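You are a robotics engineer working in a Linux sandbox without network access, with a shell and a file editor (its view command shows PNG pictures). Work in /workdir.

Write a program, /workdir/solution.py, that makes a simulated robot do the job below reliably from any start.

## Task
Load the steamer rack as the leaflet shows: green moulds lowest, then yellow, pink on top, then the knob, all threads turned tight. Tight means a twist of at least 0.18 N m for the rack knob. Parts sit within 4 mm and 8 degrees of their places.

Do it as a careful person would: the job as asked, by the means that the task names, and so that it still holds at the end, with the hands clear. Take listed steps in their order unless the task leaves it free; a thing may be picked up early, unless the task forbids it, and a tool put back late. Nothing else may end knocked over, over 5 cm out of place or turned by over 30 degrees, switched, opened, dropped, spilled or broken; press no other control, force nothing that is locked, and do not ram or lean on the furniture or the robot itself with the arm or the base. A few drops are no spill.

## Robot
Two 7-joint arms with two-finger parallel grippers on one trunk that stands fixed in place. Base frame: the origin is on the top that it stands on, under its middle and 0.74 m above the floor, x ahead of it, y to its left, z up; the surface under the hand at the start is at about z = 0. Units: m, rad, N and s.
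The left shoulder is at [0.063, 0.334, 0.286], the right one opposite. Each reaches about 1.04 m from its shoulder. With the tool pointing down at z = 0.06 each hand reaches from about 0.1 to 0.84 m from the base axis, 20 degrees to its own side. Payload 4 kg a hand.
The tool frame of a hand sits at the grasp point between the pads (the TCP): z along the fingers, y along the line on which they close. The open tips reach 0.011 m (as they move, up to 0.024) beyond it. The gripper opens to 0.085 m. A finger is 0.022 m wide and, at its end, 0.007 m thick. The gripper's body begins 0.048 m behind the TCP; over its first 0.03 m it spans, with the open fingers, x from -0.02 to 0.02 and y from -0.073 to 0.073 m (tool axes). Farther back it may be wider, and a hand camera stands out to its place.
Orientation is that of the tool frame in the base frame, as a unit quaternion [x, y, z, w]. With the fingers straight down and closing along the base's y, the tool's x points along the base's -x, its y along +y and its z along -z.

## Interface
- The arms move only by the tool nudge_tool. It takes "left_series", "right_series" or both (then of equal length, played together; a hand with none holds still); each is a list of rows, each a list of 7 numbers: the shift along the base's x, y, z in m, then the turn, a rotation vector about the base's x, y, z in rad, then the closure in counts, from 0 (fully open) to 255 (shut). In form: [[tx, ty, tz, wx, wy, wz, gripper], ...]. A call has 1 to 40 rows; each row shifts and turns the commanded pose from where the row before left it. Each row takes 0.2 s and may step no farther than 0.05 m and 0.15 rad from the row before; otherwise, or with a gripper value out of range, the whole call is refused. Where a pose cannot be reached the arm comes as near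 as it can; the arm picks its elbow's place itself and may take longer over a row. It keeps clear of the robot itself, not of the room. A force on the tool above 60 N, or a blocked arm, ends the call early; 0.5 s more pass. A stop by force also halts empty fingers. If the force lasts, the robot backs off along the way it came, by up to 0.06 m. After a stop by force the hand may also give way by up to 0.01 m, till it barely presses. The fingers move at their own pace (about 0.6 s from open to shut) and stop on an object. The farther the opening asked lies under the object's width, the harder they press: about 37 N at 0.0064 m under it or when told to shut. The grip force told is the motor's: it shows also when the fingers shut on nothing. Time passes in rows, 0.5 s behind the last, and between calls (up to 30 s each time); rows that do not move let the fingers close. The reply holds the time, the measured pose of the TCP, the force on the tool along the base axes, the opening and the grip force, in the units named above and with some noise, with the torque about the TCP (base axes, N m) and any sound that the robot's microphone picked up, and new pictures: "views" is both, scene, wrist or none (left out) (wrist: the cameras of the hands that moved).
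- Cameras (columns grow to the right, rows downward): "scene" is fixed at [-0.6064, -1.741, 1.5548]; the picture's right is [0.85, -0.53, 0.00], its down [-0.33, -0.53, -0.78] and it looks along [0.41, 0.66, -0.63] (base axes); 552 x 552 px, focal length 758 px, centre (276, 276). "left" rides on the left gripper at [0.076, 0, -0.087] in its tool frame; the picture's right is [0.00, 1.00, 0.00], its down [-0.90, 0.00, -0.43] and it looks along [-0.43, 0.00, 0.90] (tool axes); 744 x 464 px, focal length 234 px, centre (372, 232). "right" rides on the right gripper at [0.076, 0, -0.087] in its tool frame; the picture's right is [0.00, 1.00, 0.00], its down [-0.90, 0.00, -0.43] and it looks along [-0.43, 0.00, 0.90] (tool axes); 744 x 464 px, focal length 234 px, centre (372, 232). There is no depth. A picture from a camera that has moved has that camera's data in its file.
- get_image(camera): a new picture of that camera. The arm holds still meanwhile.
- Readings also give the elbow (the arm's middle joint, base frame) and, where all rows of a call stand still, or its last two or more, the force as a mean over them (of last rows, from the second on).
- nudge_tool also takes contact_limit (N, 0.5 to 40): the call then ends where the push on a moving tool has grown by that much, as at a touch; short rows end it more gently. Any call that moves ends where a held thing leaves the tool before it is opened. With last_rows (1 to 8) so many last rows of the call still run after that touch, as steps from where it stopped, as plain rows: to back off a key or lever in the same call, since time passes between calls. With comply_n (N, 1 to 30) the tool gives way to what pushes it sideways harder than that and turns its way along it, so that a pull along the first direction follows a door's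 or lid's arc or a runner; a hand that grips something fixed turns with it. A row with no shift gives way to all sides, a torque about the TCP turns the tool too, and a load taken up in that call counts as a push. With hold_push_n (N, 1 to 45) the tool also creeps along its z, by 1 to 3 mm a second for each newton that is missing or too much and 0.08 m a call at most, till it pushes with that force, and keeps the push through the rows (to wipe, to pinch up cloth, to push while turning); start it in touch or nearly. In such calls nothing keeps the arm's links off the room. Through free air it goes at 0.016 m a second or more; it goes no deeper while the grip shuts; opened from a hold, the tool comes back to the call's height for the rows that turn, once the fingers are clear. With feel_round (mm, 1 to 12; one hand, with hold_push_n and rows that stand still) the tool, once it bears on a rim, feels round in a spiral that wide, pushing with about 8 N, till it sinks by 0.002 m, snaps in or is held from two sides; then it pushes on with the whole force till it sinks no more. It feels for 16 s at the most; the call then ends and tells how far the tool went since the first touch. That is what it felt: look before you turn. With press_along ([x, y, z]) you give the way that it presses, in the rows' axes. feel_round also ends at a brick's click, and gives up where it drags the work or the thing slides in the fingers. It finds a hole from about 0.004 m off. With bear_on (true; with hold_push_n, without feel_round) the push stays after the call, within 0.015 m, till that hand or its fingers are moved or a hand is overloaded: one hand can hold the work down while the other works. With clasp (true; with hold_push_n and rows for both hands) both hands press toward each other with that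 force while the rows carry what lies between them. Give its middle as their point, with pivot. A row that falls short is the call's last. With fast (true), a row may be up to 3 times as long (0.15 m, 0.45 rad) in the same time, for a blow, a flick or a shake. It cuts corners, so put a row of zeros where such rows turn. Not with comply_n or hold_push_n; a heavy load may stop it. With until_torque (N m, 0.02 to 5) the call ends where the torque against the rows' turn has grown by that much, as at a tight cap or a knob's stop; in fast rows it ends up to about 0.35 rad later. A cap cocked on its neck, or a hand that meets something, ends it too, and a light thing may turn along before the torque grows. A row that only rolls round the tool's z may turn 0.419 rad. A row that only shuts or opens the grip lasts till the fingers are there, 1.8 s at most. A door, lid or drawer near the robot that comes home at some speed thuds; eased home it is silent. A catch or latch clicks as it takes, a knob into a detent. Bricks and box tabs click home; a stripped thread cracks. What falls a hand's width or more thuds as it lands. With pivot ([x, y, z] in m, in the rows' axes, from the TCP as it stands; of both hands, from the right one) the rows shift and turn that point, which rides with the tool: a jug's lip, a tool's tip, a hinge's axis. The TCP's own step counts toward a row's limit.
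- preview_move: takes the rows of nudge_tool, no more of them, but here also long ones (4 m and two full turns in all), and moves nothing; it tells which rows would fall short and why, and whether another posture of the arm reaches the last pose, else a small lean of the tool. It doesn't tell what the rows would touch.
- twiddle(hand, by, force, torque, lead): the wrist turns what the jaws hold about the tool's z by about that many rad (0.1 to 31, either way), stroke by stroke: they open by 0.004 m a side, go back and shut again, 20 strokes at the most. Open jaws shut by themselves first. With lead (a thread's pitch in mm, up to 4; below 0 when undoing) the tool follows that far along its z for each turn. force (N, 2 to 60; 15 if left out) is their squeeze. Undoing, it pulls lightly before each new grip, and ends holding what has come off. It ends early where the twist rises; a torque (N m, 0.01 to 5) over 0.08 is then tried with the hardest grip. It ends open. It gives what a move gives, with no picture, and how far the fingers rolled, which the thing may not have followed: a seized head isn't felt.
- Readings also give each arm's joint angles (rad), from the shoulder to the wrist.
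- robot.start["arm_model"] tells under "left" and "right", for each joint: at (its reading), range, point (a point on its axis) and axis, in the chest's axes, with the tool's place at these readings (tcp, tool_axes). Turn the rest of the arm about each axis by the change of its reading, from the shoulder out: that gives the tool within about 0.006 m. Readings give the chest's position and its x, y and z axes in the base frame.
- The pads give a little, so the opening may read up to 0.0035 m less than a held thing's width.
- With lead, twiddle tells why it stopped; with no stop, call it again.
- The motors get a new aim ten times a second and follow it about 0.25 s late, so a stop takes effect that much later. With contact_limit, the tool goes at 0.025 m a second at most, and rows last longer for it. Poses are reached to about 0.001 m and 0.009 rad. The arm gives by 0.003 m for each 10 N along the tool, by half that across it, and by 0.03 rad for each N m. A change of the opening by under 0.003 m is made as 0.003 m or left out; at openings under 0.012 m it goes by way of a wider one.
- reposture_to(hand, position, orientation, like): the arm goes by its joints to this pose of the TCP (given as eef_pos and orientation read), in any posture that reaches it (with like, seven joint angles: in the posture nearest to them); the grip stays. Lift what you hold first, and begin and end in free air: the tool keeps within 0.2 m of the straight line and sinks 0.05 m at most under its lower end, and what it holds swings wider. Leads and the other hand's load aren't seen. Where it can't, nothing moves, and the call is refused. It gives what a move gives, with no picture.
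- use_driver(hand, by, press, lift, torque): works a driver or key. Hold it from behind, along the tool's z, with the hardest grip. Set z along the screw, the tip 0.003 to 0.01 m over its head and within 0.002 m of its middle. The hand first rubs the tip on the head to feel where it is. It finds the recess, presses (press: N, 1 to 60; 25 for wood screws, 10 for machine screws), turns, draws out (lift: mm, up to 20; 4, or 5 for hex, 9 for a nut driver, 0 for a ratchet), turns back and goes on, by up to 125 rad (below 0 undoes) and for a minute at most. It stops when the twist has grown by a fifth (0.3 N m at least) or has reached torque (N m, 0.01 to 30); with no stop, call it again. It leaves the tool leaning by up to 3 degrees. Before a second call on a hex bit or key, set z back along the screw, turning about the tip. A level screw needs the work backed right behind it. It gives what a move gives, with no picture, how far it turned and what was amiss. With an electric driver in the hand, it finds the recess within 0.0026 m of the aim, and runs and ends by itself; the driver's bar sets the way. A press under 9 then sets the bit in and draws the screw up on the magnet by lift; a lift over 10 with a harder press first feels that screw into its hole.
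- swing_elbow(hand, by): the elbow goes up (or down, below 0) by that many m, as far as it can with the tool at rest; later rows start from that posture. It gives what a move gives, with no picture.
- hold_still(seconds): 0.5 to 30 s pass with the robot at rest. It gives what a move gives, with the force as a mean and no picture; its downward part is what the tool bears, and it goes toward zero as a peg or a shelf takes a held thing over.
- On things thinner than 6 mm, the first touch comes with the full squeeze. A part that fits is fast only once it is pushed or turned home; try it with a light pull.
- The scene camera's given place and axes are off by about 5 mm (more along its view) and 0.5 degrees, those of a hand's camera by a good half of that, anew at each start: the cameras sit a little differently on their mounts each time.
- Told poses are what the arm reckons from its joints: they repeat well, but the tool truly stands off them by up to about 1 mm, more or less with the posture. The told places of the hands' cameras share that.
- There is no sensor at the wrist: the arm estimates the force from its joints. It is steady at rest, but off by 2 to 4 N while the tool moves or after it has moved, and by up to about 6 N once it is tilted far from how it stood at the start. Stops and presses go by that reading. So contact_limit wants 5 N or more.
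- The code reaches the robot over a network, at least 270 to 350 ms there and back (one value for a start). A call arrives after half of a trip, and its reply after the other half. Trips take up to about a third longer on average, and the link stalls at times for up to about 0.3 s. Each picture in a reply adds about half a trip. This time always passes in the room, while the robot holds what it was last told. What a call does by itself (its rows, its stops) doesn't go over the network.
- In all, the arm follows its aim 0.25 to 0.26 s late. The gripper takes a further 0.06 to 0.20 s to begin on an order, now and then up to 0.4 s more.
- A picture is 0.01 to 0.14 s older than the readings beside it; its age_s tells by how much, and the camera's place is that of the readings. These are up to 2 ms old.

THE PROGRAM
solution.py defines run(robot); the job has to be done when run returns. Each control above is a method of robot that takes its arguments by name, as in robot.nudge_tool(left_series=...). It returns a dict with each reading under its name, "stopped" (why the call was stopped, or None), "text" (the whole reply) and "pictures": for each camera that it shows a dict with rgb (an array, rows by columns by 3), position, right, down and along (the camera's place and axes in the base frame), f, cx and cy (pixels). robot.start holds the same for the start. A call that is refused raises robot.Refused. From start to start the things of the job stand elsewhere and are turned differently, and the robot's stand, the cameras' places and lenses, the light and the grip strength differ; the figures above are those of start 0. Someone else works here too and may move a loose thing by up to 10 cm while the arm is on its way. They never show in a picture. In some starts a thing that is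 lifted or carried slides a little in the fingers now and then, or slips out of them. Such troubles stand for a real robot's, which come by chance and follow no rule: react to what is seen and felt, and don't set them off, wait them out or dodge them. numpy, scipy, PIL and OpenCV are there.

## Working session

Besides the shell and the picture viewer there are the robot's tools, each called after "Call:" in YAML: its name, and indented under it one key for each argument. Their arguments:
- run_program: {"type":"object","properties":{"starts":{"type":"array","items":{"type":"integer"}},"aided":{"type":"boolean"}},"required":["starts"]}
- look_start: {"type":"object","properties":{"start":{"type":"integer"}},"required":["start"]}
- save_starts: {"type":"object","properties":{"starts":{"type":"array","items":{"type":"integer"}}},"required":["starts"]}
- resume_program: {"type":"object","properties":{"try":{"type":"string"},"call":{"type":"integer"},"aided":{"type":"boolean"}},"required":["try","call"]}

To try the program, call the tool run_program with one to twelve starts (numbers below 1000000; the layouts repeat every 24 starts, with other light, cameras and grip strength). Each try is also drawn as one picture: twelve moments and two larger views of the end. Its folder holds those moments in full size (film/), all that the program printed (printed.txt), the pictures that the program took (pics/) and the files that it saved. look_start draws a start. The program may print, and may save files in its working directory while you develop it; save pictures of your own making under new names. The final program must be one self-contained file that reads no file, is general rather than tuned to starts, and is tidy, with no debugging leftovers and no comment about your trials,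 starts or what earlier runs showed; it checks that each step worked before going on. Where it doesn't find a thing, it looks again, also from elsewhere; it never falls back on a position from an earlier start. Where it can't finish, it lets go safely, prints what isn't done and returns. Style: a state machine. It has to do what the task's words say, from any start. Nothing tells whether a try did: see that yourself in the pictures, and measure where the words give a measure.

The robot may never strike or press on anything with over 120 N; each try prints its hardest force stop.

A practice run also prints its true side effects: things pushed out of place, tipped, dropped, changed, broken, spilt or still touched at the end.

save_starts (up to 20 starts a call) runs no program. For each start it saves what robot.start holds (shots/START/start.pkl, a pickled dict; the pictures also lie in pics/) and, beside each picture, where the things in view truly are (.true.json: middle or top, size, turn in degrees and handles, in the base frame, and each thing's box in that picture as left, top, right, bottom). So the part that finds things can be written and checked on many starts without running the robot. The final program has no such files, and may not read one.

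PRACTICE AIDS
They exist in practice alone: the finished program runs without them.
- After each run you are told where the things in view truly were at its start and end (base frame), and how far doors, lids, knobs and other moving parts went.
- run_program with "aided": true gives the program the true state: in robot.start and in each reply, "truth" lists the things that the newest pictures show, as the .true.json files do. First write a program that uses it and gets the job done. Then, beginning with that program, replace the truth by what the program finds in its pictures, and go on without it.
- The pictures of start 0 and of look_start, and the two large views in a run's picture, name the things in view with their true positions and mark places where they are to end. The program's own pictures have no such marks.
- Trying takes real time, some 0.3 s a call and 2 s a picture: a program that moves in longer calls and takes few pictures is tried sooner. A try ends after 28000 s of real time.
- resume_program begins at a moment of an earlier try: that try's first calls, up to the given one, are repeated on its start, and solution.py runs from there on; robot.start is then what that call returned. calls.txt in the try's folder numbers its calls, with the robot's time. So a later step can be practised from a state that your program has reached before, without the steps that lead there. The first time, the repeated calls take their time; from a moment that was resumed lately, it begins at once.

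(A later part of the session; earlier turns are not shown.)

```bash
cd /workdir; wc -l src/*.py dev/*.py; cat src/a_head.py src/b_kin.py
```

```text
   129 src/a_head.py
   213 src/b_kin.py
   418 src/c_arm.py
   143 src/d_vision.py
   127 src/e_fit.py
   200 src/f_plan.py
   473 src/g_job.py
    66 dev/ba1.py
    42 dev/base.py
    67 dev/dbg.py
    36 dev/e1.py
    37 dev/e2.py
    18 dev/e3.py
    28 dev/e4.py
     6 dev/e5.py
    15 dev/e6.py
    32 dev/e7.py
    31 dev/e8.py
    23 dev/e9.py
    16 dev/kin0.py
    12 dev/layouts.py
    13 dev/mont.py
    37 dev/off.py
    11 dev/show.py
    67 dev/sim.py
    26 dev/t_ba.py
    14 dev/t_col.py
    14 dev/t_det.py
     9 dev/t_knob.py
     9 dev/t_mask.py
    34 dev/t_plan.py
    41 dev/t_prof.py
    14 dev/t_rim.py
    20 dev/t_rod.py
    23 dev/t_survey.py
     6 dev/t_x.py
    25 dev/t_yaw.py
    25 dev/vis.py
    22 dev/why.py
  2542 total
"""Loads the steamer rack as its leaflet shows.

Order of work: plate, three green moulds, spacer, plate, three yellow moulds, spacer, plate,
three pink moulds, knob.  Every part is round, so it is found and measured by fitting circles
to the hand cameras' pictures.  Every move is first played through on a model of arms and room.
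Lengths are in m and angles in rad, in the base frame unless a comment says otherwise.
"""
import math
from collections import Counter
from dataclasses import dataclass, field, replace
from itertools import islice

import cv2
import numpy as np
from scipy.optimize import least_squares
from scipy.spatial.distance import cdist
from scipy.spatial.transform import Rotation

TAU = 2 * math.pi
UP = np.array([0.0, 0.0, 1.0])

# ---------------------------------------------------------------------------------- the parts

MOULD_COLOURS = ("green", "yellow", "pink")          # from the lowest tier to the top one
RADIUS = {"mould": 0.026, "plate": 0.075, "spacer": 0.011, "knob": 0.019, "foot": 0.07}
HEIGHT = {"mould": 0.034, "plate": 0.020, "spacer": 0.026, "knob": 0.040, "foot": 0.162}
TRAY_FLOOR = 0.004
SHEET = 0.003                                        # thickness of a plate
HUB_RADIUS, BORE_RADIUS, ROD_RADIUS = 0.012, 0.00575, 0.005
HOLE_RADIUS, HOLE_OFFSET = 0.023, 0.046
VENT_RADIUS = 0.0027
VENTS = ((0.034, 0.0), (0.048, 0.0), (0.062, 0.0), (0.066, 0.2443), (0.066, -0.2443))
COLLAR_TOP = 0.034                                   # the lowest plate rests here
TIER = HEIGHT["plate"] + HEIGHT["spacer"]
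MOULD_SEAT = 0.019                                   # a seated mould's rim above its plate's underside
ROD_TOP = HEIGHT["foot"]


class Trouble(Exception):
    """A step did not work out; the state machine decides what to do about it."""


@dataclass(eq=False)
class Part:
    kind: str
    xy: np.ndarray
    base: float = 0.0                                # height of its underside
    yaw: float = 0.0                                 # plates: the way from the hub to a hole
    colour: str = ""
    views: list = field(default_factory=list)        # pictures taken since it has stood there

    @property
    def top(self):
        return self.base + HEIGHT[self.kind]

    @property
    def racked(self):
        """Whether it is up on the rack, and not on the table or a tray."""
        return self.base > 0.012

    @property
    def name(self):
        return f"{self.colour} {self.kind}".strip()


# ------------------------------------------------------------------------------ small geometry

def wrap(angle, period=TAU):
    return (angle + period / 2) % period - period / 2


def heading(angle):
    return np.stack([np.cos(angle), np.sin(angle)], -1)


def bearing(vector):
    return np.arctan2(vector[..., 1], vector[..., 0])


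def length(vector):
    return np.sqrt(np.einsum("...i,...i", vector, vector))


def cross(a, b):
    return a[..., [1, 2, 0]] * b[..., [2, 0, 1]] - a[..., [2, 0, 1]] * b[..., [1, 2, 0]]


def turn(axis, angle):
    """Rotation matrices about the x (0), y (1) or z (2) axis."""
    angle = np.asarray(angle, float)
    i, j = (axis + 1) % 3, (axis + 2) % 3
    matrix = np.zeros(angle.shape + (3, 3))
    matrix[..., axis, axis] = 1
    matrix[..., i, i] = matrix[..., j, j] = np.cos(angle)
    matrix[..., j, i] = np.sin(angle)
    matrix[..., i, j] = -np.sin(angle)
    return matrix


def transposed(matrix):
    return np.swapaxes(matrix, -1, -2)


def tool_axes(pose):
    """A pose is (x, y, z, azimuth, tilt).  The fingers close level and across the azimuth; the
    wrist leans by the tilt towards the azimuth, and the camera is on the side away from it."""
    return turn(2, pose[..., 3]) @ turn(1, pose[..., 4]) @ np.diag([-1.0, 1.0, -1.0])


def resample(corners, step, swing, ease=False):
    """Poses along a polyline of poses, at most about `step` and `swing` apart."""
    corners = np.asarray(corners, float)
    delta = np.diff(corners, axis=0)
    cost = np.maximum(length(delta[:, :3]) / step, length(delta[:, 3:]) / swing) + 1e-9
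    reach = np.r_[0, np.cumsum(cost)]
    share = np.linspace(0, 1, math.ceil(reach[-1] * (1.5 if ease else 1)) + 1)
    if ease:
        share = share * share * (3 - 2 * share)
    return np.stack([np.interp(share * reach[-1], reach, column) for column in corners.T], -1)


def raised(pose, by):
    return pose + np.array([0, 0, by, 0, 0])


def turned(pose, by):
    return pose + np.array([0, 0, 0, by, 0])


# ---------------------------------------------------------------------------------- kinematics

class Kinematics:
    """One arm's chain.  All methods take whole arrays of postures or poses."""

    def __init__(self, model, chest):
        self.at = np.array(model["at"])
        self.low, self.high = np.array(model["range"]).T
        points, axes = np.array(model["point"]) + chest, np.array(model["axis"])
        axes /= length(axes)[:, None]
        self.hinges = np.stack([np.c_[points, np.ones(7)], np.c_[axes, np.zeros(7)]], -1)
        self.twists = np.zeros((7, 4, 4))
        self.twists[:, :3, :3] = cross(np.eye(3), axes[:, None])
        self.twists[:, :3, 3] = cross(points, axes)
        self.tool = np.r_[np.c_[np.array(model["tool_axes"]).T, model["tcp"] + chest], [(0, 0, 0, 1)]]
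        joints, axes, tcp, self.upright_tool = self.forward(np.zeros(7))
        self.sense = np.sign(axes.sum(1))
        self.shoulder = np.r_[joints[0, :2], joints[1, 2]]
        self.upper, self.fore, self.reach = np.diff(np.r_[joints[[1, 3, 5], 2], tcp[2]])

    def forward(self, q):
        """Joint points, joint axes, TCP and tool axes."""
        angle = (q - self.at)[..., None, None]
        frames = np.eye(4) + np.sin(angle) * self.twists + (1 - np.cos(angle)) * (self.twists @ self.twists)
        for i in range(1, 7):
            frames[..., i, :, :] = frames[..., i - 1, :, :] @ frames[..., i, :, :]
        hinges, tool = frames @ self.hinges, frames[..., 6, :3, :] @ self.tool
        return hinges[..., :3, 0], hinges[..., :3, 1], tool[..., 3], tool[..., :3]

    def jacobian(self, q):
        """The tool's motion for each joint (7 by 6), the elbow's rise for each, TCP and tool axes."""
        joints, hinges, tcp, tool = self.forward(q)
        rise = cross(hinges, joints[..., 3:4, :] - joints)[..., 2] * (np.arange(7) < 3)
        return np.concatenate([cross(hinges, tcp[..., None, :] - joints), hinges], -1), rise, tcp, tool

    def step(self, q, position, axes):
        """The least joint change towards a tool pose, as the arm itself makes it; the miss before it;
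        and the joint change that lifts the elbow most with the tool at rest."""
        jacobian, rise, tcp, tool = self.jacobian(q)
        miss = np.concatenate([position - tcp, 0.5 * cross(transposed(tool), transposed(axes)).sum(-2)], -1)
        wanted = np.concatenate([miss[..., None], transposed(jacobian) @ rise[..., None]], -1)
        change = jacobian @ np.linalg.solve(transposed(jacobian) @ jacobian + 1e-6 * np.eye(6), wanted)
        return q + change[..., 0], length(miss), rise - change[..., 1]

    def follow(self, q, poses):
        """The postures that rows along these poses lead through; NaN once the arm falls short."""
        track = []
        for position, axes in zip(poses[..., :3], tool_axes(poses)):
            moved = self.step(self.step(q, position, axes)[0], position, axes)[0]
            q = np.where(np.abs(moved - q).max(-1, keepdims=True) < 0.5, moved, np.nan)
            track.append(q)
        return np.array(track)

    def swings(self, q, leeway):
        """The postures on the elbow's way down and on its way up, with the tool at rest.

        They are NaN near the top of its circle: it stops short of it, and might leave it either way."""
        _, _, position, axes = self.forward(q)
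        way, least_rate = np.array([[-1.0], [1.0]]), np.array([[0.02], [0.034]]) - 0.03 * leeway
        q, track, going, before = np.stack([q, q]), [], True, 0
        for _ in range(14):
            q, _, lift = self.step(q, position, axes)
            rate = length(lift)
            free = lift * (way / (rate + 1e-9))[..., None]
            going = going & (rate > least_rate) & ((free * before).sum(-1) >= 0)
            track.append(np.where(going[..., None], q, np.nan))
            q, before = q + 0.17 * free, free
        return np.array(track)

    def agility(self, q):
        """How far a posture is from those in which the hand cannot move in some direction."""
        jacobian = self.jacobian(q)[0]
        return np.sqrt(np.abs(np.linalg.eigvalsh(transposed(jacobian) @ jacobian)[..., 0]))

    def postures(self, poses):
        """For each pose, postures over a range of elbow places; NaN where there is none."""
        position, axes = poses[:, None, :3], tool_axes(poses)[:, None]
        span = position - self.reach * axes[..., 2] - self.shoulder
        far = length(span)[..., None]
        along = (self.upper ** 2 - self.fore ** 2 + far ** 2) / (2 * far)
        side = cross(span, UP)
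        side /= length(side)[..., None] + 1e-9
        swivel = np.radians(np.arange(-96, 97, 12))[:, None]
        ring = np.cos(swivel) * cross(side, span / far) + np.sin(swivel) * side
        elbow = span / far * along + np.sqrt(np.maximum(self.upper ** 2 - along ** 2, 0)) * ring
        q1, q2 = bearing(elbow), np.arccos(np.clip(elbow[..., 2] / length(elbow), -1, 1))
        frame = turn(2, q1) @ turn(1, q2)
        fore = (transposed(frame) @ (span - elbow)[..., None])[..., 0]
        q3, q4 = bearing(fore), np.arccos(np.clip(fore[..., 2] / length(fore), -1, 1))
        rest = transposed(frame @ turn(2, q3) @ turn(1, q4)) @ axes @ self.upright_tool.T
        q5, q6 = bearing(rest[..., 2]), np.arccos(np.clip(rest[..., 2, 2], -1, 1))
        q7 = np.arctan2(rest[..., 2, 1], -rest[..., 2, 0])
        q = np.stack([q1, q2, q3, q4, q5, q6, q7], -1) * self.sense
        moved = self.step(q, position, axes)[0]
        return np.where(np.abs(moved - q).max(-1, keepdims=True) < 0.3, moved, np.nan)

    def slack(self, q):
        """The angle that each joint has left to its limit; the elbow may go closer to being folded."""
        return np.minimum(q - self.low, self.high + 0.1 * (np.arange(7) == 3) - q)

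    def elbow_height(self, q):
        return self.forward(q)[0][..., 3, 2]

    def links(self, q):
        """Balls (x, y, z, radius) that cover upper arm and forearm, and the tool's pose."""
        joints, _, tcp, tool = self.forward(q)
        shoulder, elbow, wrist = (joints[..., i, None, :] for i in (1, 3, 5))
        centres = np.concatenate([shoulder + np.array([[0.4], [0.6], [0.8], [1]]) * (elbow - shoulder),
                                  elbow + np.array([[0.25], [0.5], [0.75], [1]]) * (wrist - elbow)], -2)
        radii = np.broadcast_to([0.05, 0.05, 0.055, 0.065, 0.052, 0.048, 0.048, 0.055], centres.shape[:-1])
        return np.concatenate([centres, radii[..., None]], -1), tcp, tool


# ------------------------------------------------------------------------- the hand's own shape

CAMERA = np.array([0.076, 0.0, -0.087])              # tool frame
FULLY_OPEN = 0.085
PAD_HALF_WIDTH = 0.011
WRIST_BALLS = np.array([(0, 0, -0.25, 0.047), (0, 0, -0.2, 0.047), (0, 0, -0.145, 0.043),
                        (0.055, 0.025, -0.17, 0.025), (0.055, -0.025, -0.17, 0.025)])
BRACKET_BALLS = np.array([(0.077, 0, -0.1, 0.022), (-0.04, 0, -0.105, 0.024)])


def finger_reach(opening):
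    """How far the finger tips stand beyond the TCP: they swing out as they close."""
    return math.sqrt(0.057 ** 2 - (opening / 2 - 0.005) ** 2) - 0.0321


def finger_balls(opening):
    """Balls (x, y, z, radius) in the tool frame that cover the fingers and the palm."""
    pad, tip = opening / 2, finger_reach(opening)
    balls = [(x, pad + 0.004, tip - z, 0.004) for x in (-0.0075, 0, 0.0075)
             for z in (0.0035, 0.011, 0.019, 0.027, 0.035)]
    balls += [(0, pad + 0.008, tip - z, 0.007) for z in (0.011, 0.021, 0.031)]
    for x in (-0.011, 0, 0.011):
        balls += [(x, pad + y, tip - 0.044, 0.009) for y in (0.009, 0.022)]
        balls += [(x, y, z, 0.008) for y, z in np.linspace((pad + 0.008, tip - 0.053), (0.014, -0.08), 4)]
    for x in (-0.005, 0.005):
        balls += [(x, y, z, 0.01) for y, z in np.linspace((pad + 0.028, tip - 0.052), (0.062, -0.072), 3)]
    balls += [(0, 0.008, -0.06, 0.013), (0, 0.024, -0.076, 0.014), (0, 0.042, -0.084, 0.013)]
    balls = np.array(balls)
    return np.vstack([balls, balls * (1, -1, 1, 1)])


def carried(balls, position, axes):
    """Tool-frame balls in the base frame, for any number of tool poses."""
    centres = position[..., None, :] + balls[:, :3] @ transposed(axes)
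    return np.concatenate([centres, np.broadcast_to(balls[:, 3:], centres.shape[:-1] + (1,))], -1)


# ------------------------------------------------------------------------------------ the room

FAR = 0.06                                           # gaps wider than this need not be exact


def post_gap(balls, posts):
    """Each ball's distance from the nearest upright cylinder (x, y, radius, bottom, top)."""
    x, y, z, size = np.moveaxis(balls, -1, 0)
    gap = np.full(x.shape, FAR)
    for *middle, radius, bottom, top in posts:
        over = np.maximum(z - top, bottom - z)
        near = over - size < FAR
        if near.any():
            out, over = np.sqrt((x[near] - middle[0]) ** 2 + (y[near] - middle[1]) ** 2) - radius, over[near]
            apart = np.where((out > 0) & (over > 0), np.sqrt(out ** 2 + over ** 2), np.maximum(out, over))
            gap[near] = np.minimum(gap[near], apart - size[near])
    return gap


def ball_gap(balls, others):
    """Each ball's distance from the nearest of the others."""
    squares = ((balls[..., :3] ** 2).sum(-1)[..., None] + (others[..., None, :, :3] ** 2).sum(-1)
               - 2 * balls[..., :3] @ transposed(others[..., :3]))
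    return (np.sqrt(np.abs(squares)) - others[..., None, :, 3]).min(-1) - balls[..., 3]


class Room:
    """The shelf overhead, the two walls, the leaflet and the robot's camera mast.

    Until the trays have been seen, walls and leaflet are taken to be as near as they can be."""
    SHELF_UNDERSIDE = 0.688
    MAST = ((0.04, 0, 0.025, 0, 1.2), (0, 0, 0.06, 0, 0.15), (0.06, 0, 0.045, 0.13, 0.19),
            (-0.05, 0, 0.05, 0.13, 0.2))
    CLUTTER = 0.06                                   # nothing loose on the table is higher
    TRAY_PLACES = np.array([(-0.047, -0.083), (-0.047, 0), (0.094, 0.083)])     # of the plates; x and y each sorted
    LAST_ROW = 0.081                                 # of the moulds, behind the shelf's front

    def __init__(self):
        self.shelf_front, self.back_wall, self.side_wall = 0.255, 0.64, 0.41
        self.leaflet_front, self.leaflet_side = 0.39, -0.08

    def fit_round(self, parts):
        """Widens the room by what is seen: the plates' tray stands in its corner, and the leaflet
        beside that tray, behind the last row of moulds."""
        plates = np.sort([part.xy for part in parts if part.kind == "plate"], axis=0)
        if len(plates):
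            x, y = (plates - self.TRAY_PLACES[-len(plates):]).min(0)
            x = max([x] + sorted(part.xy[0] - self.LAST_ROW for part in parts if part.kind == "mould")[:-2])
            self.shelf_front = max(self.shelf_front, x)
            self.back_wall = max(self.back_wall, x + 0.37)
            self.side_wall = max(self.side_wall, y + 0.31)
            self.leaflet_front = max(self.leaflet_front, x + 0.133)
            self.leaflet_side = min(self.leaflet_side, (plates - self.TRAY_PLACES[:len(plates)])[:, 1].max() - 0.37)

    def gap(self, balls):
        x, y, z, radius = np.moveaxis(balls, -1, 0)
        before, below = self.shelf_front - x, self.SHELF_UNDERSIDE - z
        shelf = np.where((before > 0) & (below > 0), np.hypot(before, below), np.maximum(before, below))
        leaflet = np.maximum.reduce([0.89 * (self.leaflet_front + 0.5 * z - x), z - 0.27, y - self.leaflet_side])
        nearest = np.minimum.reduce([shelf, leaflet, self.back_wall - x, self.side_wall - y])
        return np.minimum(nearest - radius, post_gap(balls, self.MAST))
```

```bash
cd /workdir; cat src/c_arm.py
```

```text
# ------------------------------------------------------------------------------- moving an arm

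ARM_MARGIN = 0.012                                   # least distance of a link from anything
JOINT_MARGIN = 0.22                                  # least angle left to a joint limit
LEAST_AGILITY = 0.055
AMPLE = 0.7                                          # more ease than this is no better
SWING_COST = 0.04
CRUISE = ROD_TOP + 0.055                             # the empty hand travels at least this high
COURSES = ("round", "wide", "straight")
PARKING = {"left": ((0.28, 0.5), (0.34, 0.29), (0.27, 0.3)), "right": ((0.13, -0.61), (0.1, -0.56))}

STRIDE = np.array([0.14, 0.14, 0.06, 0.75, 0.3])     # the longest leg of a detour
DETOUR_BOUNDS = (-0.1, -0.7, CRUISE, -np.inf, -0.3), (0.52, 0.55, 0.36, np.inf, 1.0)
DETOUR_ROUNDS = 40


@dataclass
class Reach:
    """Postures that the arm can be in at the end of some legs.  Each has what it costs to get
    there, the number of the posture that it set out from, and the elbow's rise before each leg."""
    q: np.ndarray
    cost: np.ndarray
    origin: np.ndarray
    rises: np.ndarray

    @classmethod
    def of(cls, q, cost=0.0):
        q = np.atleast_2d(q)
        return cls(q, np.zeros(len(q)) + cost, np.arange(len(q)), np.zeros((len(q), 0)))

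    def take(self, which):
        return Reach(self.q[which], self.cost[which], self.origin[which], self.rises[which])

    def thinned(self):
        """Without the postures that are close to a cheaper one."""
        kept, left = [], np.argsort(self.cost)
        while len(left):
            kept.append(left[0])
            left = left[length(self.q[left] - self.q[left[0]]) > 0.14]
        return self.take(kept)


@dataclass
class Aim:
    """A pose for the empty hand, the legs that are to follow, and the postures there that allow them."""
    pose: np.ndarray
    onward: list
    postures: np.ndarray
    cost: float
    purpose: object = None


@dataclass
class Way:
    aim: Aim
    legs: list
    cost: float


def apart(postures, others):
    """How far each posture is from the nearest of the others; the joints that carry the arm count most."""
    weights = (1.5, 4, 0.7, 2.5, 0.2, 0.3, 0.2)
    return cdist(postures * weights, others * weights).min(1)


def most_novel(postures, known, count):
    """The numbers of those postures that are most unlike the known ones and each other."""
    novelty, chosen = apart(postures, known), []
    while len(chosen) < min(count, len(postures)):
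        chosen.append(novelty.argmax())
        novelty = np.minimum(novelty, apart(postures, postures[chosen[-1:]]))
    return chosen


def legs_of(path):
    """Cuts a path of the hand into short legs, between which the elbow may be swung."""
    poses = resample(path, 0.035, 0.15)
    cuts = np.linspace(0, len(poses) - 1, math.ceil((len(poses) - 1) / 5) + 1).round().astype(int)
    return [poses[a:b + 1] for a, b in zip(cuts, cuts[1:])]


def upright_midway(path):
    """The same path with the hand held upright in its middle, where it then rolls more easily."""
    return np.c_[path[:, :4], path[:, 4] * np.clip(np.abs(np.linspace(-2.5, 2.5, len(path))) - 1, 0, 1)]


def strain(ease):
    return np.maximum(AMPLE - ease, 0) ** 2


class Arm:
    """One arm: its readings, its clearance in the room, and its moves.

    The hand goes exactly along the rows that it is given, while the elbow drifts along.  The shelf
    is too low for the elbow, so it is swung aside, with the hand at rest, wherever that is needed."""

    def __init__(self, robot, side, readings, room):
        self.robot, self.side, self.readings, self.room = robot, side, readings, room
        self.kin = Kinematics(robot.start["arm_model"][side], np.array(robot.start["chest position"]))
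        self.column = (*self.kin.shoulder[:2], 0.05, 0, 0.34)
        self.other = None
        self.aim = self.position, self.axes          # the commanded pose
        self.closure = 0
        self.mount = np.zeros(6)                     # the camera's true place on its mount
        self.shunned = []                            # grips that have not worked

    @property
    def q(self):
        return np.array(self.readings[self.side + "_joint angles"])

    @property
    def position(self):
        return np.array(self.readings[self.side + "_eef_pos"])

    @property
    def axes(self):
        return Rotation.from_quat(self.readings[self.side + "_orientation"]).as_matrix()

    @property
    def opening(self):
        return self.readings[self.side + "_opening"]

    @property
    def pose(self):
        """The commanded pose as (x, y, z, azimuth, tilt)."""
        position, axes = self.aim
        azimuth = bearing(axes[:, 1]) - math.pi / 2
        return np.r_[position, azimuth, math.atan2(-axes[:2, 2] @ heading(azimuth), -axes[2, 2])]

    def holds(self, width):
        return self.readings[self.side + "_finger_force"] > 6 and abs(self.opening - width) < 0.008

    # -- clearance

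    def outline(self):
        """A few balls that cover the whole arm as it stands now."""
        links, tcp, tool = self.kin.links(self.q)
        hand = np.vstack([WRIST_BALLS, BRACKET_BALLS, (0, 0.035, -0.06, 0.045), (0, -0.035, -0.06, 0.045),
                          (0, 0, -0.01, 0.055)])
        return np.vstack([links, carried(hand, tcp, tool)])

    def surroundings_gap(self, balls, posts):
        return np.minimum.reduce([self.room.gap(balls), ball_gap(balls, self.other.outline()),
                                  post_gap(balls, [self.column, self.other.column, *posts])])

    def eases(self, q, posts):
        """How freely each joint and each piece of arm and wrist stands in these postures.

        Below 0 a margin is broken."""
        valid = np.isfinite(q).all(-1)
        links, tcp, tool = self.kin.links(q[valid])
        wrist = carried(WRIST_BALLS, tcp, tool)
        gaps = self.surroundings_gap(np.concatenate([links, wrist], -2), [post for post in posts if post[4] > 0.1])
        gaps[:, :8] = np.minimum(gaps[:, :8], links[..., 2] - links[..., 3] - Room.CLUTTER)
        gaps[:, 8:] = np.minimum(gaps[:, 8:], ball_gap(wrist, links[:, :3]))
        slack = self.kin.slack(q[valid]) - JOINT_MARGIN
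        untangled = np.minimum(slack[:, [2, 4]].min(1) / 1.4, AMPLE + q[valid, 1] * self.kin.sense[1])
        eases = np.full(valid.shape + (9 + gaps.shape[1],), -10.0)
        eases[valid] = np.c_[slack / 0.25, np.maximum(untangled, 0.2),
                             (self.kin.agility(q[valid]) - LEAST_AGILITY) / 0.06, (gaps - ARM_MARGIN) / 0.03]
        return eases

    def standing_ease(self, poses, posts):
        """The ease at each pose with the best place of the elbow, however the rolling joints are wound."""
        return np.delete(self.eases(self.kin.postures(poses), posts), [0, 2, 4, 6, 7], -1).min(-1).max(-1)

    def hand_gap(self, poses, opening, posts, load=()):
        """The clearance of the fingers, and of what they hold, at each pose."""
        balls = np.vstack([finger_balls(opening), BRACKET_BALLS, *load])
        return self.surroundings_gap(carried(balls, poses[..., :3], tool_axes(poses)), posts).min(-1)

    # -- planning

    def aim_at(self, pose, onward, cost, posts, purpose=None):
        """The aim, if any posture at this pose lets the arm go on along the legs."""
        q = self.kin.postures(pose[None])[0]
        q = np.vstack([q, q * (1, -1, 1, 1, 1, 1, 1) + (math.pi, 0, math.pi, 0, 0, 0, 0)])
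        if self.q[5] * self.kin.sense[5] < 0:        # the wrist is bent the other way
            q = np.vstack([q, q * (1, 1, 1, 1, 1, -1, 1) + (0, 0, 0, 0, math.pi, 0, math.pi)])
        q = wrap(q[self.eases(wrap(q), posts).min(-1) >= 0])
        end = len(q) and self.rehearse(Reach.of(q), onward, posts)
        return Aim(pose, onward, q[np.unique(end.origin)], cost, purpose) if end else None

    def outset(self, reach, posts):
        """The least eases for the first legs: what stands too tight may stay so, but get no worse."""
        return np.minimum(self.eases(reach.q, posts).max(0) - 0.05, 0)

    def swung(self, reach, posts, least, leeway):
        """These postures, and all that a swing of the elbow leads to."""
        q = self.kin.swings(reach.q, leeway)[1:]
        eases, rises = self.eases(q, posts), self.kin.elbow_height(q) - self.kin.elbow_height(reach.q)
        costs = SWING_COST + 0.1 * np.abs(rises) + 0.2 * np.maximum.accumulate(strain(eases.min(-1)))
        worth = np.logical_and.accumulate((eases >= least).all(-1)) & (np.abs(rises) > 0.012)
        before, none = reach.take(np.r_[np.arange(len(reach.q)), np.nonzero(worth)[2]]), 0 * reach.cost
        return Reach(np.vstack([reach.q, q[worth]]), before.cost + np.r_[none, costs[worth]], before.origin,
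                     np.column_stack([before.rises, np.r_[none, rises[worth]]]))

    def followed(self, reach, leg, posts, least):
        """Where a leg takes these postures, and which of them have room all along it."""
        track = self.kin.follow(reach.q, leg)
        eases = self.eases(track, posts)
        return (replace(reach, q=track[-1], cost=reach.cost + 0.005 * len(leg) + strain(eases.min(-1)).mean(0)),
                (eases >= least).all((0, 2)))

    def rehearse(self, reach, legs, posts, leeway=0.0):
        """Plays legs through on the model, with every swing before each; None if there is no way."""
        outset = self.outset(reach, posts)
        for count, leg in enumerate(legs):
            least = np.minimum(outset * (count < 2), -leeway)
            reach, free = self.followed(self.swung(reach, posts, least, leeway).thinned(), leg, posts, least)
            if not free.any():
                return None
            reach = reach.take(free)
        return reach

    def bearing_change(self, start, end):
        """By how much the arm turns about its column between two places."""
        return bearing(end[:2] - self.kin.shoulder[:2]) - bearing(start[:2] - self.kin.shoulder[:2])

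    def winding(self, twist):
        """About how far the last joint turns, if the hand is turned by this much against the arm."""
        return -self.kin.sense[6] * twist

    def path(self, start, end, level, ramp, course):
        """A path of the hand between two poses: straight, round the arm's column, or wider round it.

        Over the share `ramp` of the way at each end the hand goes to and from the level."""
        share = np.linspace(0, 1, 10)
        path = start + share[:, None] * (end - start)
        if course != "straight":
            column = self.kin.shoulder[:2]
            radius = np.interp(share, (0, 1), length(path[[0, -1], :2] - column))
            radius += 0.09 * np.sin(math.pi * share) * (course == "wide")
            angle = bearing(start[:2] - column) + share * self.bearing_change(start, end)
            path[:, :2] = column + radius[:, None] * heading(angle)
        path[:, 2] = np.interp(share, (0, ramp, 1 - ramp, 1), (start[2], level, level, end[2])) if ramp else level
        return np.vstack([start, path, end])

    def passes(self, paths, posts):
        """Whether the empty hand has room along these paths, given by their poses along the first axis."""
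        least = min(ARM_MARGIN, self.hand_gap(self.pose, self.opening, posts) - 0.002)
        return self.hand_gap(paths, self.opening, posts).min(0) >= least

    def plain_paths(self, start, end, posts, least_ease):
        """Those of the usual paths between two poses that seem to have room for the empty hand."""
        for ramp in (1 / 3, 0):
            for course in COURSES:
                path = self.path(start, end, max(CRUISE, (start[2] + end[2]) / 2), ramp, course)
                rolling = abs(end[3] - start[3] - self.bearing_change(start, end)) > 1 and min(start[4], end[4]) > 0.2
                for path in (upright_midway(path), path) if rolling else (path,):
                    if self.passes(resample(path, 0.015, 0.1), posts) and self.standing_ease(path[2:-2], posts).min() >= least_ease:
                        yield path

    def completed(self, route, reach, aim, posts):
        """The way along a route and from its end plainly on to an aim, either way round for the wrist."""
        start, detour = route[-1], [resample(ends, 0.035, 0.15) for ends in zip(route, route[1:])]
        unturned = start[3] + self.bearing_change(start, aim.pose)
        rolls = {by: abs(reach.q[0, 6] + self.winding(by)) for by in wrap(aim.pose[3] - unturned) + TAU * np.arange(-1, 2)}
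        for by in sorted((by for by in rolls if rolls[by] < 3.8), key=rolls.get):
            end = np.r_[aim.pose[:3], unturned + by, aim.pose[4]]
            for path in islice(self.plain_paths(start, end, posts, self.outset(reach, posts).min()), 1 if detour else 3):
                there = self.rehearse(reach, legs_of(path), posts)
                done = there and self.rehearse(there, aim.onward, posts)
                if done:
                    return Way(aim, detour + legs_of(path), aim.cost + done.cost.min())
                if there:
                    break
        return None

    def detours(self, wanted, posts):
        """Grows a tree of routes for the empty hand; gives the new ones of each round with their end postures.

        They unwind a joint, or bring the elbow over the top of its circle, which no swing does."""
        draw, routes, known, costs = np.random.default_rng(0), [self.pose[None]], self.q[None], np.zeros(1)
        outset, staleness = self.outset(Reach.of(self.q), posts), np.zeros(1)
        for count in range(DETOUR_ROUNDS):
            least = outset if count < 2 else 0.05
            parents = np.argsort(staleness)[:25]
            staleness[parents] += 0.5
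            reach = self.swung(Reach.of(known[parents], costs[parents]), posts, least, 0)
            reach = reach.take(draw.integers(len(reach.q), size=800))
            starts = np.array([routes[k][-1] for k in parents[reach.origin]])
            ends = np.clip(starts + STRIDE * draw.uniform(-1, 1, starts.shape), *DETOUR_BOUNDS)
            reach, free = self.followed(reach, np.linspace(starts, ends, 6), posts, least)
            kept = np.flatnonzero(free)[most_novel(reach.q[free], known, 120)]
            kept = kept[self.passes(np.linspace(starts[kept], ends[kept], 12), posts)]
            reach = reach.take(kept)
            fresh = [np.vstack([routes[k], end]) for k, end in zip(parents[reach.origin], ends[kept])]
            staleness = np.r_[staleness, apart(reach.q, wanted) - 3 * apart(reach.q, known)]
            routes, known, costs = routes + fresh, np.vstack([known, reach.q]), np.r_[costs, reach.cost]
            yield fresh, reach

    def way_to(self, aims, posts):
        """The cheapest way found to one of these aims, which come the likeliest first; or None."""
        tried, ways = [], []
        for aim in aims:
            tried.append(aim)
            ways += filter(None, [self.completed(self.pose[None], Reach.of(self.q), aim, posts)])
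            if ways and min(way.cost for way in ways) < aim.cost + 0.8 + 0.3 * len(tried):
                break
        if tried and not ways:
            for routes, reach in self.detours(np.vstack([aim.postures for aim in tried]), posts):
                gaps = np.array([apart(reach.q, aim.postures) for aim in tried])
                guess = gaps + 0.3 * reach.cost + [[aim.cost] for aim in tried]
                for k, i in zip(*np.unravel_index(np.argsort(guess, None)[:4], guess.shape)):
                    if gaps[k, i] < 2:
                        ways += filter(None, [self.completed(routes[i], reach.take([i]), tried[k], posts)])
                if ways:
                    break
        return min(ways, key=lambda way: way.cost, default=None)

    # -- moves

    def call(self, control, **arguments):
        try:
            self.readings.update(control(**arguments))
        except self.robot.Refused as refusal:
            raise Trouble(f"the {self.side} arm refused a move: {refusal}") from refusal
        if self.readings["stopped"]:
            self.aim = self.position, self.axes
        return self.readings["stopped"]

    def rows(self, poses):
        positions = np.vstack([self.aim[0], poses[:, :3]])
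        axes = np.concatenate([self.aim[1][None], tool_axes(poses)])
        turns = Rotation.from_matrix(axes[1:] @ transposed(axes[:-1])).as_rotvec()
        return [[*map(float, row), self.closure] for row in np.hstack([np.diff(positions, axis=0), turns])]

    def glide(self, *corners, step=0.03, swing=0.13, **options):
        """Moves the tool through these poses; gives the reason if it was stopped on the way."""
        corners = np.vstack([self.pose, *corners])
        corners[:, 3] = np.unwrap(corners[:, 3])
        poses = resample(corners, step, swing, ease=True)[1:]
        for piece in np.array_split(poses, math.ceil(len(poses) / 40)):
            rows = self.rows(piece)
            self.aim = piece[-1, :3], tool_axes(piece[-1])
            stopped = self.call(self.robot.nudge_tool, **{self.side + "_series": rows}, **options)
            if stopped:
                return stopped
        return None

    def move(self, *corners, **options):
        """A glide through free air, which has to arrive."""
        stopped = self.glide(*corners, **options)
        if stopped or length(self.position - self.aim[0]) > 0.006:
            self.aim = self.position, self.axes
            raise Trouble(f"the {self.side} hand did not arrive: {stopped or 'it fell short'}")

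    def swing(self, rise):
        if self.call(self.robot.swing_elbow, hand=self.side, by=float(rise + math.copysign(0.003, rise))):
            raise Trouble(f"the {self.side} elbow was stopped: {self.readings['stopped']}")

    def go(self, legs, posts, ahead=()):
        """Goes along these legs, and leaves the elbow where it is needed for the legs ahead."""
        legs, swings = list(legs), 0
        while legs or ahead:
            reach = (self.rehearse(Reach.of(self.q), [*legs, *ahead], posts, leeway=0.15)
                     or self.rehearse(Reach.of(self.q), [*legs, *ahead], posts, leeway=0.35))
            if reach is None or swings > 4:
                raise Trouble(f"the {self.side} arm has no room to go on")
            rises = reach.rises[(reach.cost + 0.05 * swings * (reach.rises[:, 0] != 0)).argmin()]
            if rises[0]:
                self.swing(rises[0])
                swings += 1
            elif legs:
                count = min(np.r_[np.flatnonzero(rises), len(legs), 4])
                self.move(*(leg[1:] for leg in legs[:count]))
                legs, swings = legs[count:], 0
            else:
                break

    def set_opening(self, opening):
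        self.closure = int(np.clip(round(255 * (1 - opening / FULLY_OPEN)), 0, 255))
        self.call(self.robot.nudge_tool, **{self.side + "_series": [[0.0] * 6 + [self.closure]]})

    def twiddle(self, by, lead):
        """Turns what is between the fingers clockwise; gives the reason if it ended early."""
        stopped = self.call(self.robot.twiddle, hand=self.side, by=by, lead=lead)
        self.aim = self.position, self.axes
        return stopped

    def rise(self, posts):
        """Lifts the hand straight up, clear of the parts round it."""
        pose = self.pose
        top = max([Room.CLUTTER] + [top for x, y, radius, _, top in posts if length(pose[:2] - (x, y)) < radius + 0.08])
        if pose[2] < top + 0.04:
            self.glide(raised(pose, top + 0.04 - pose[2]), contact_limit=15)

    def shot(self):
        return Shot(self, self.robot.get_image(camera=self.side)["pictures"][self.side])

    # -- places to stand

    def stand_at(self, poses, posts, dislike):
        """Takes the empty hand to the least disliked of these poses that it finds a way to."""
        ease = np.minimum(self.standing_ease(poses, posts), (self.hand_gap(poses, self.opening, posts) - ARM_MARGIN) / 0.03)
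        order = [k for k in np.argsort(dislike + 2 * strain(ease)) if ease[k] >= 0]
        way = self.way_to(filter(None, (self.aim_at(poses[k], [], dislike[k], posts) for k in order[:6])), posts)
        if way is None:
            raise Trouble(f"the {self.side} arm finds no way to where it should stand")
        self.go(way.legs, posts)

    def stand_over(self, eye, azimuth, posts):
        """Brings the camera to this point, looking down, with the hand near this azimuth."""
        poses = np.array([(0, 0, 0, azimuth + by, tilt) for by in np.arange(12) * TAU / 12 for tilt in (0.1, 0.3)])
        poses[:, :3] = eye - tool_axes(poses) @ CAMERA
        self.stand_at(poses, posts, np.abs(wrap(poses[:, 3] - azimuth)))

    def park(self, posts):
        """Folds the arm away to its own side of the table."""
        places = np.array(PARKING[self.side])
        if length(places - self.position[:2]).min() > 0.02 or self.position[2] < CRUISE - 0.02:
            start = self.pose
            poses = np.array([(*place, CRUISE, start[3] + self.bearing_change(start, place) + by, 0)
                              for place in places for by in (0, 0.7, -0.7, 1.4, -1.4)])
            self.stand_at(poses, posts, 0.1 * np.arange(len(poses)))
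```

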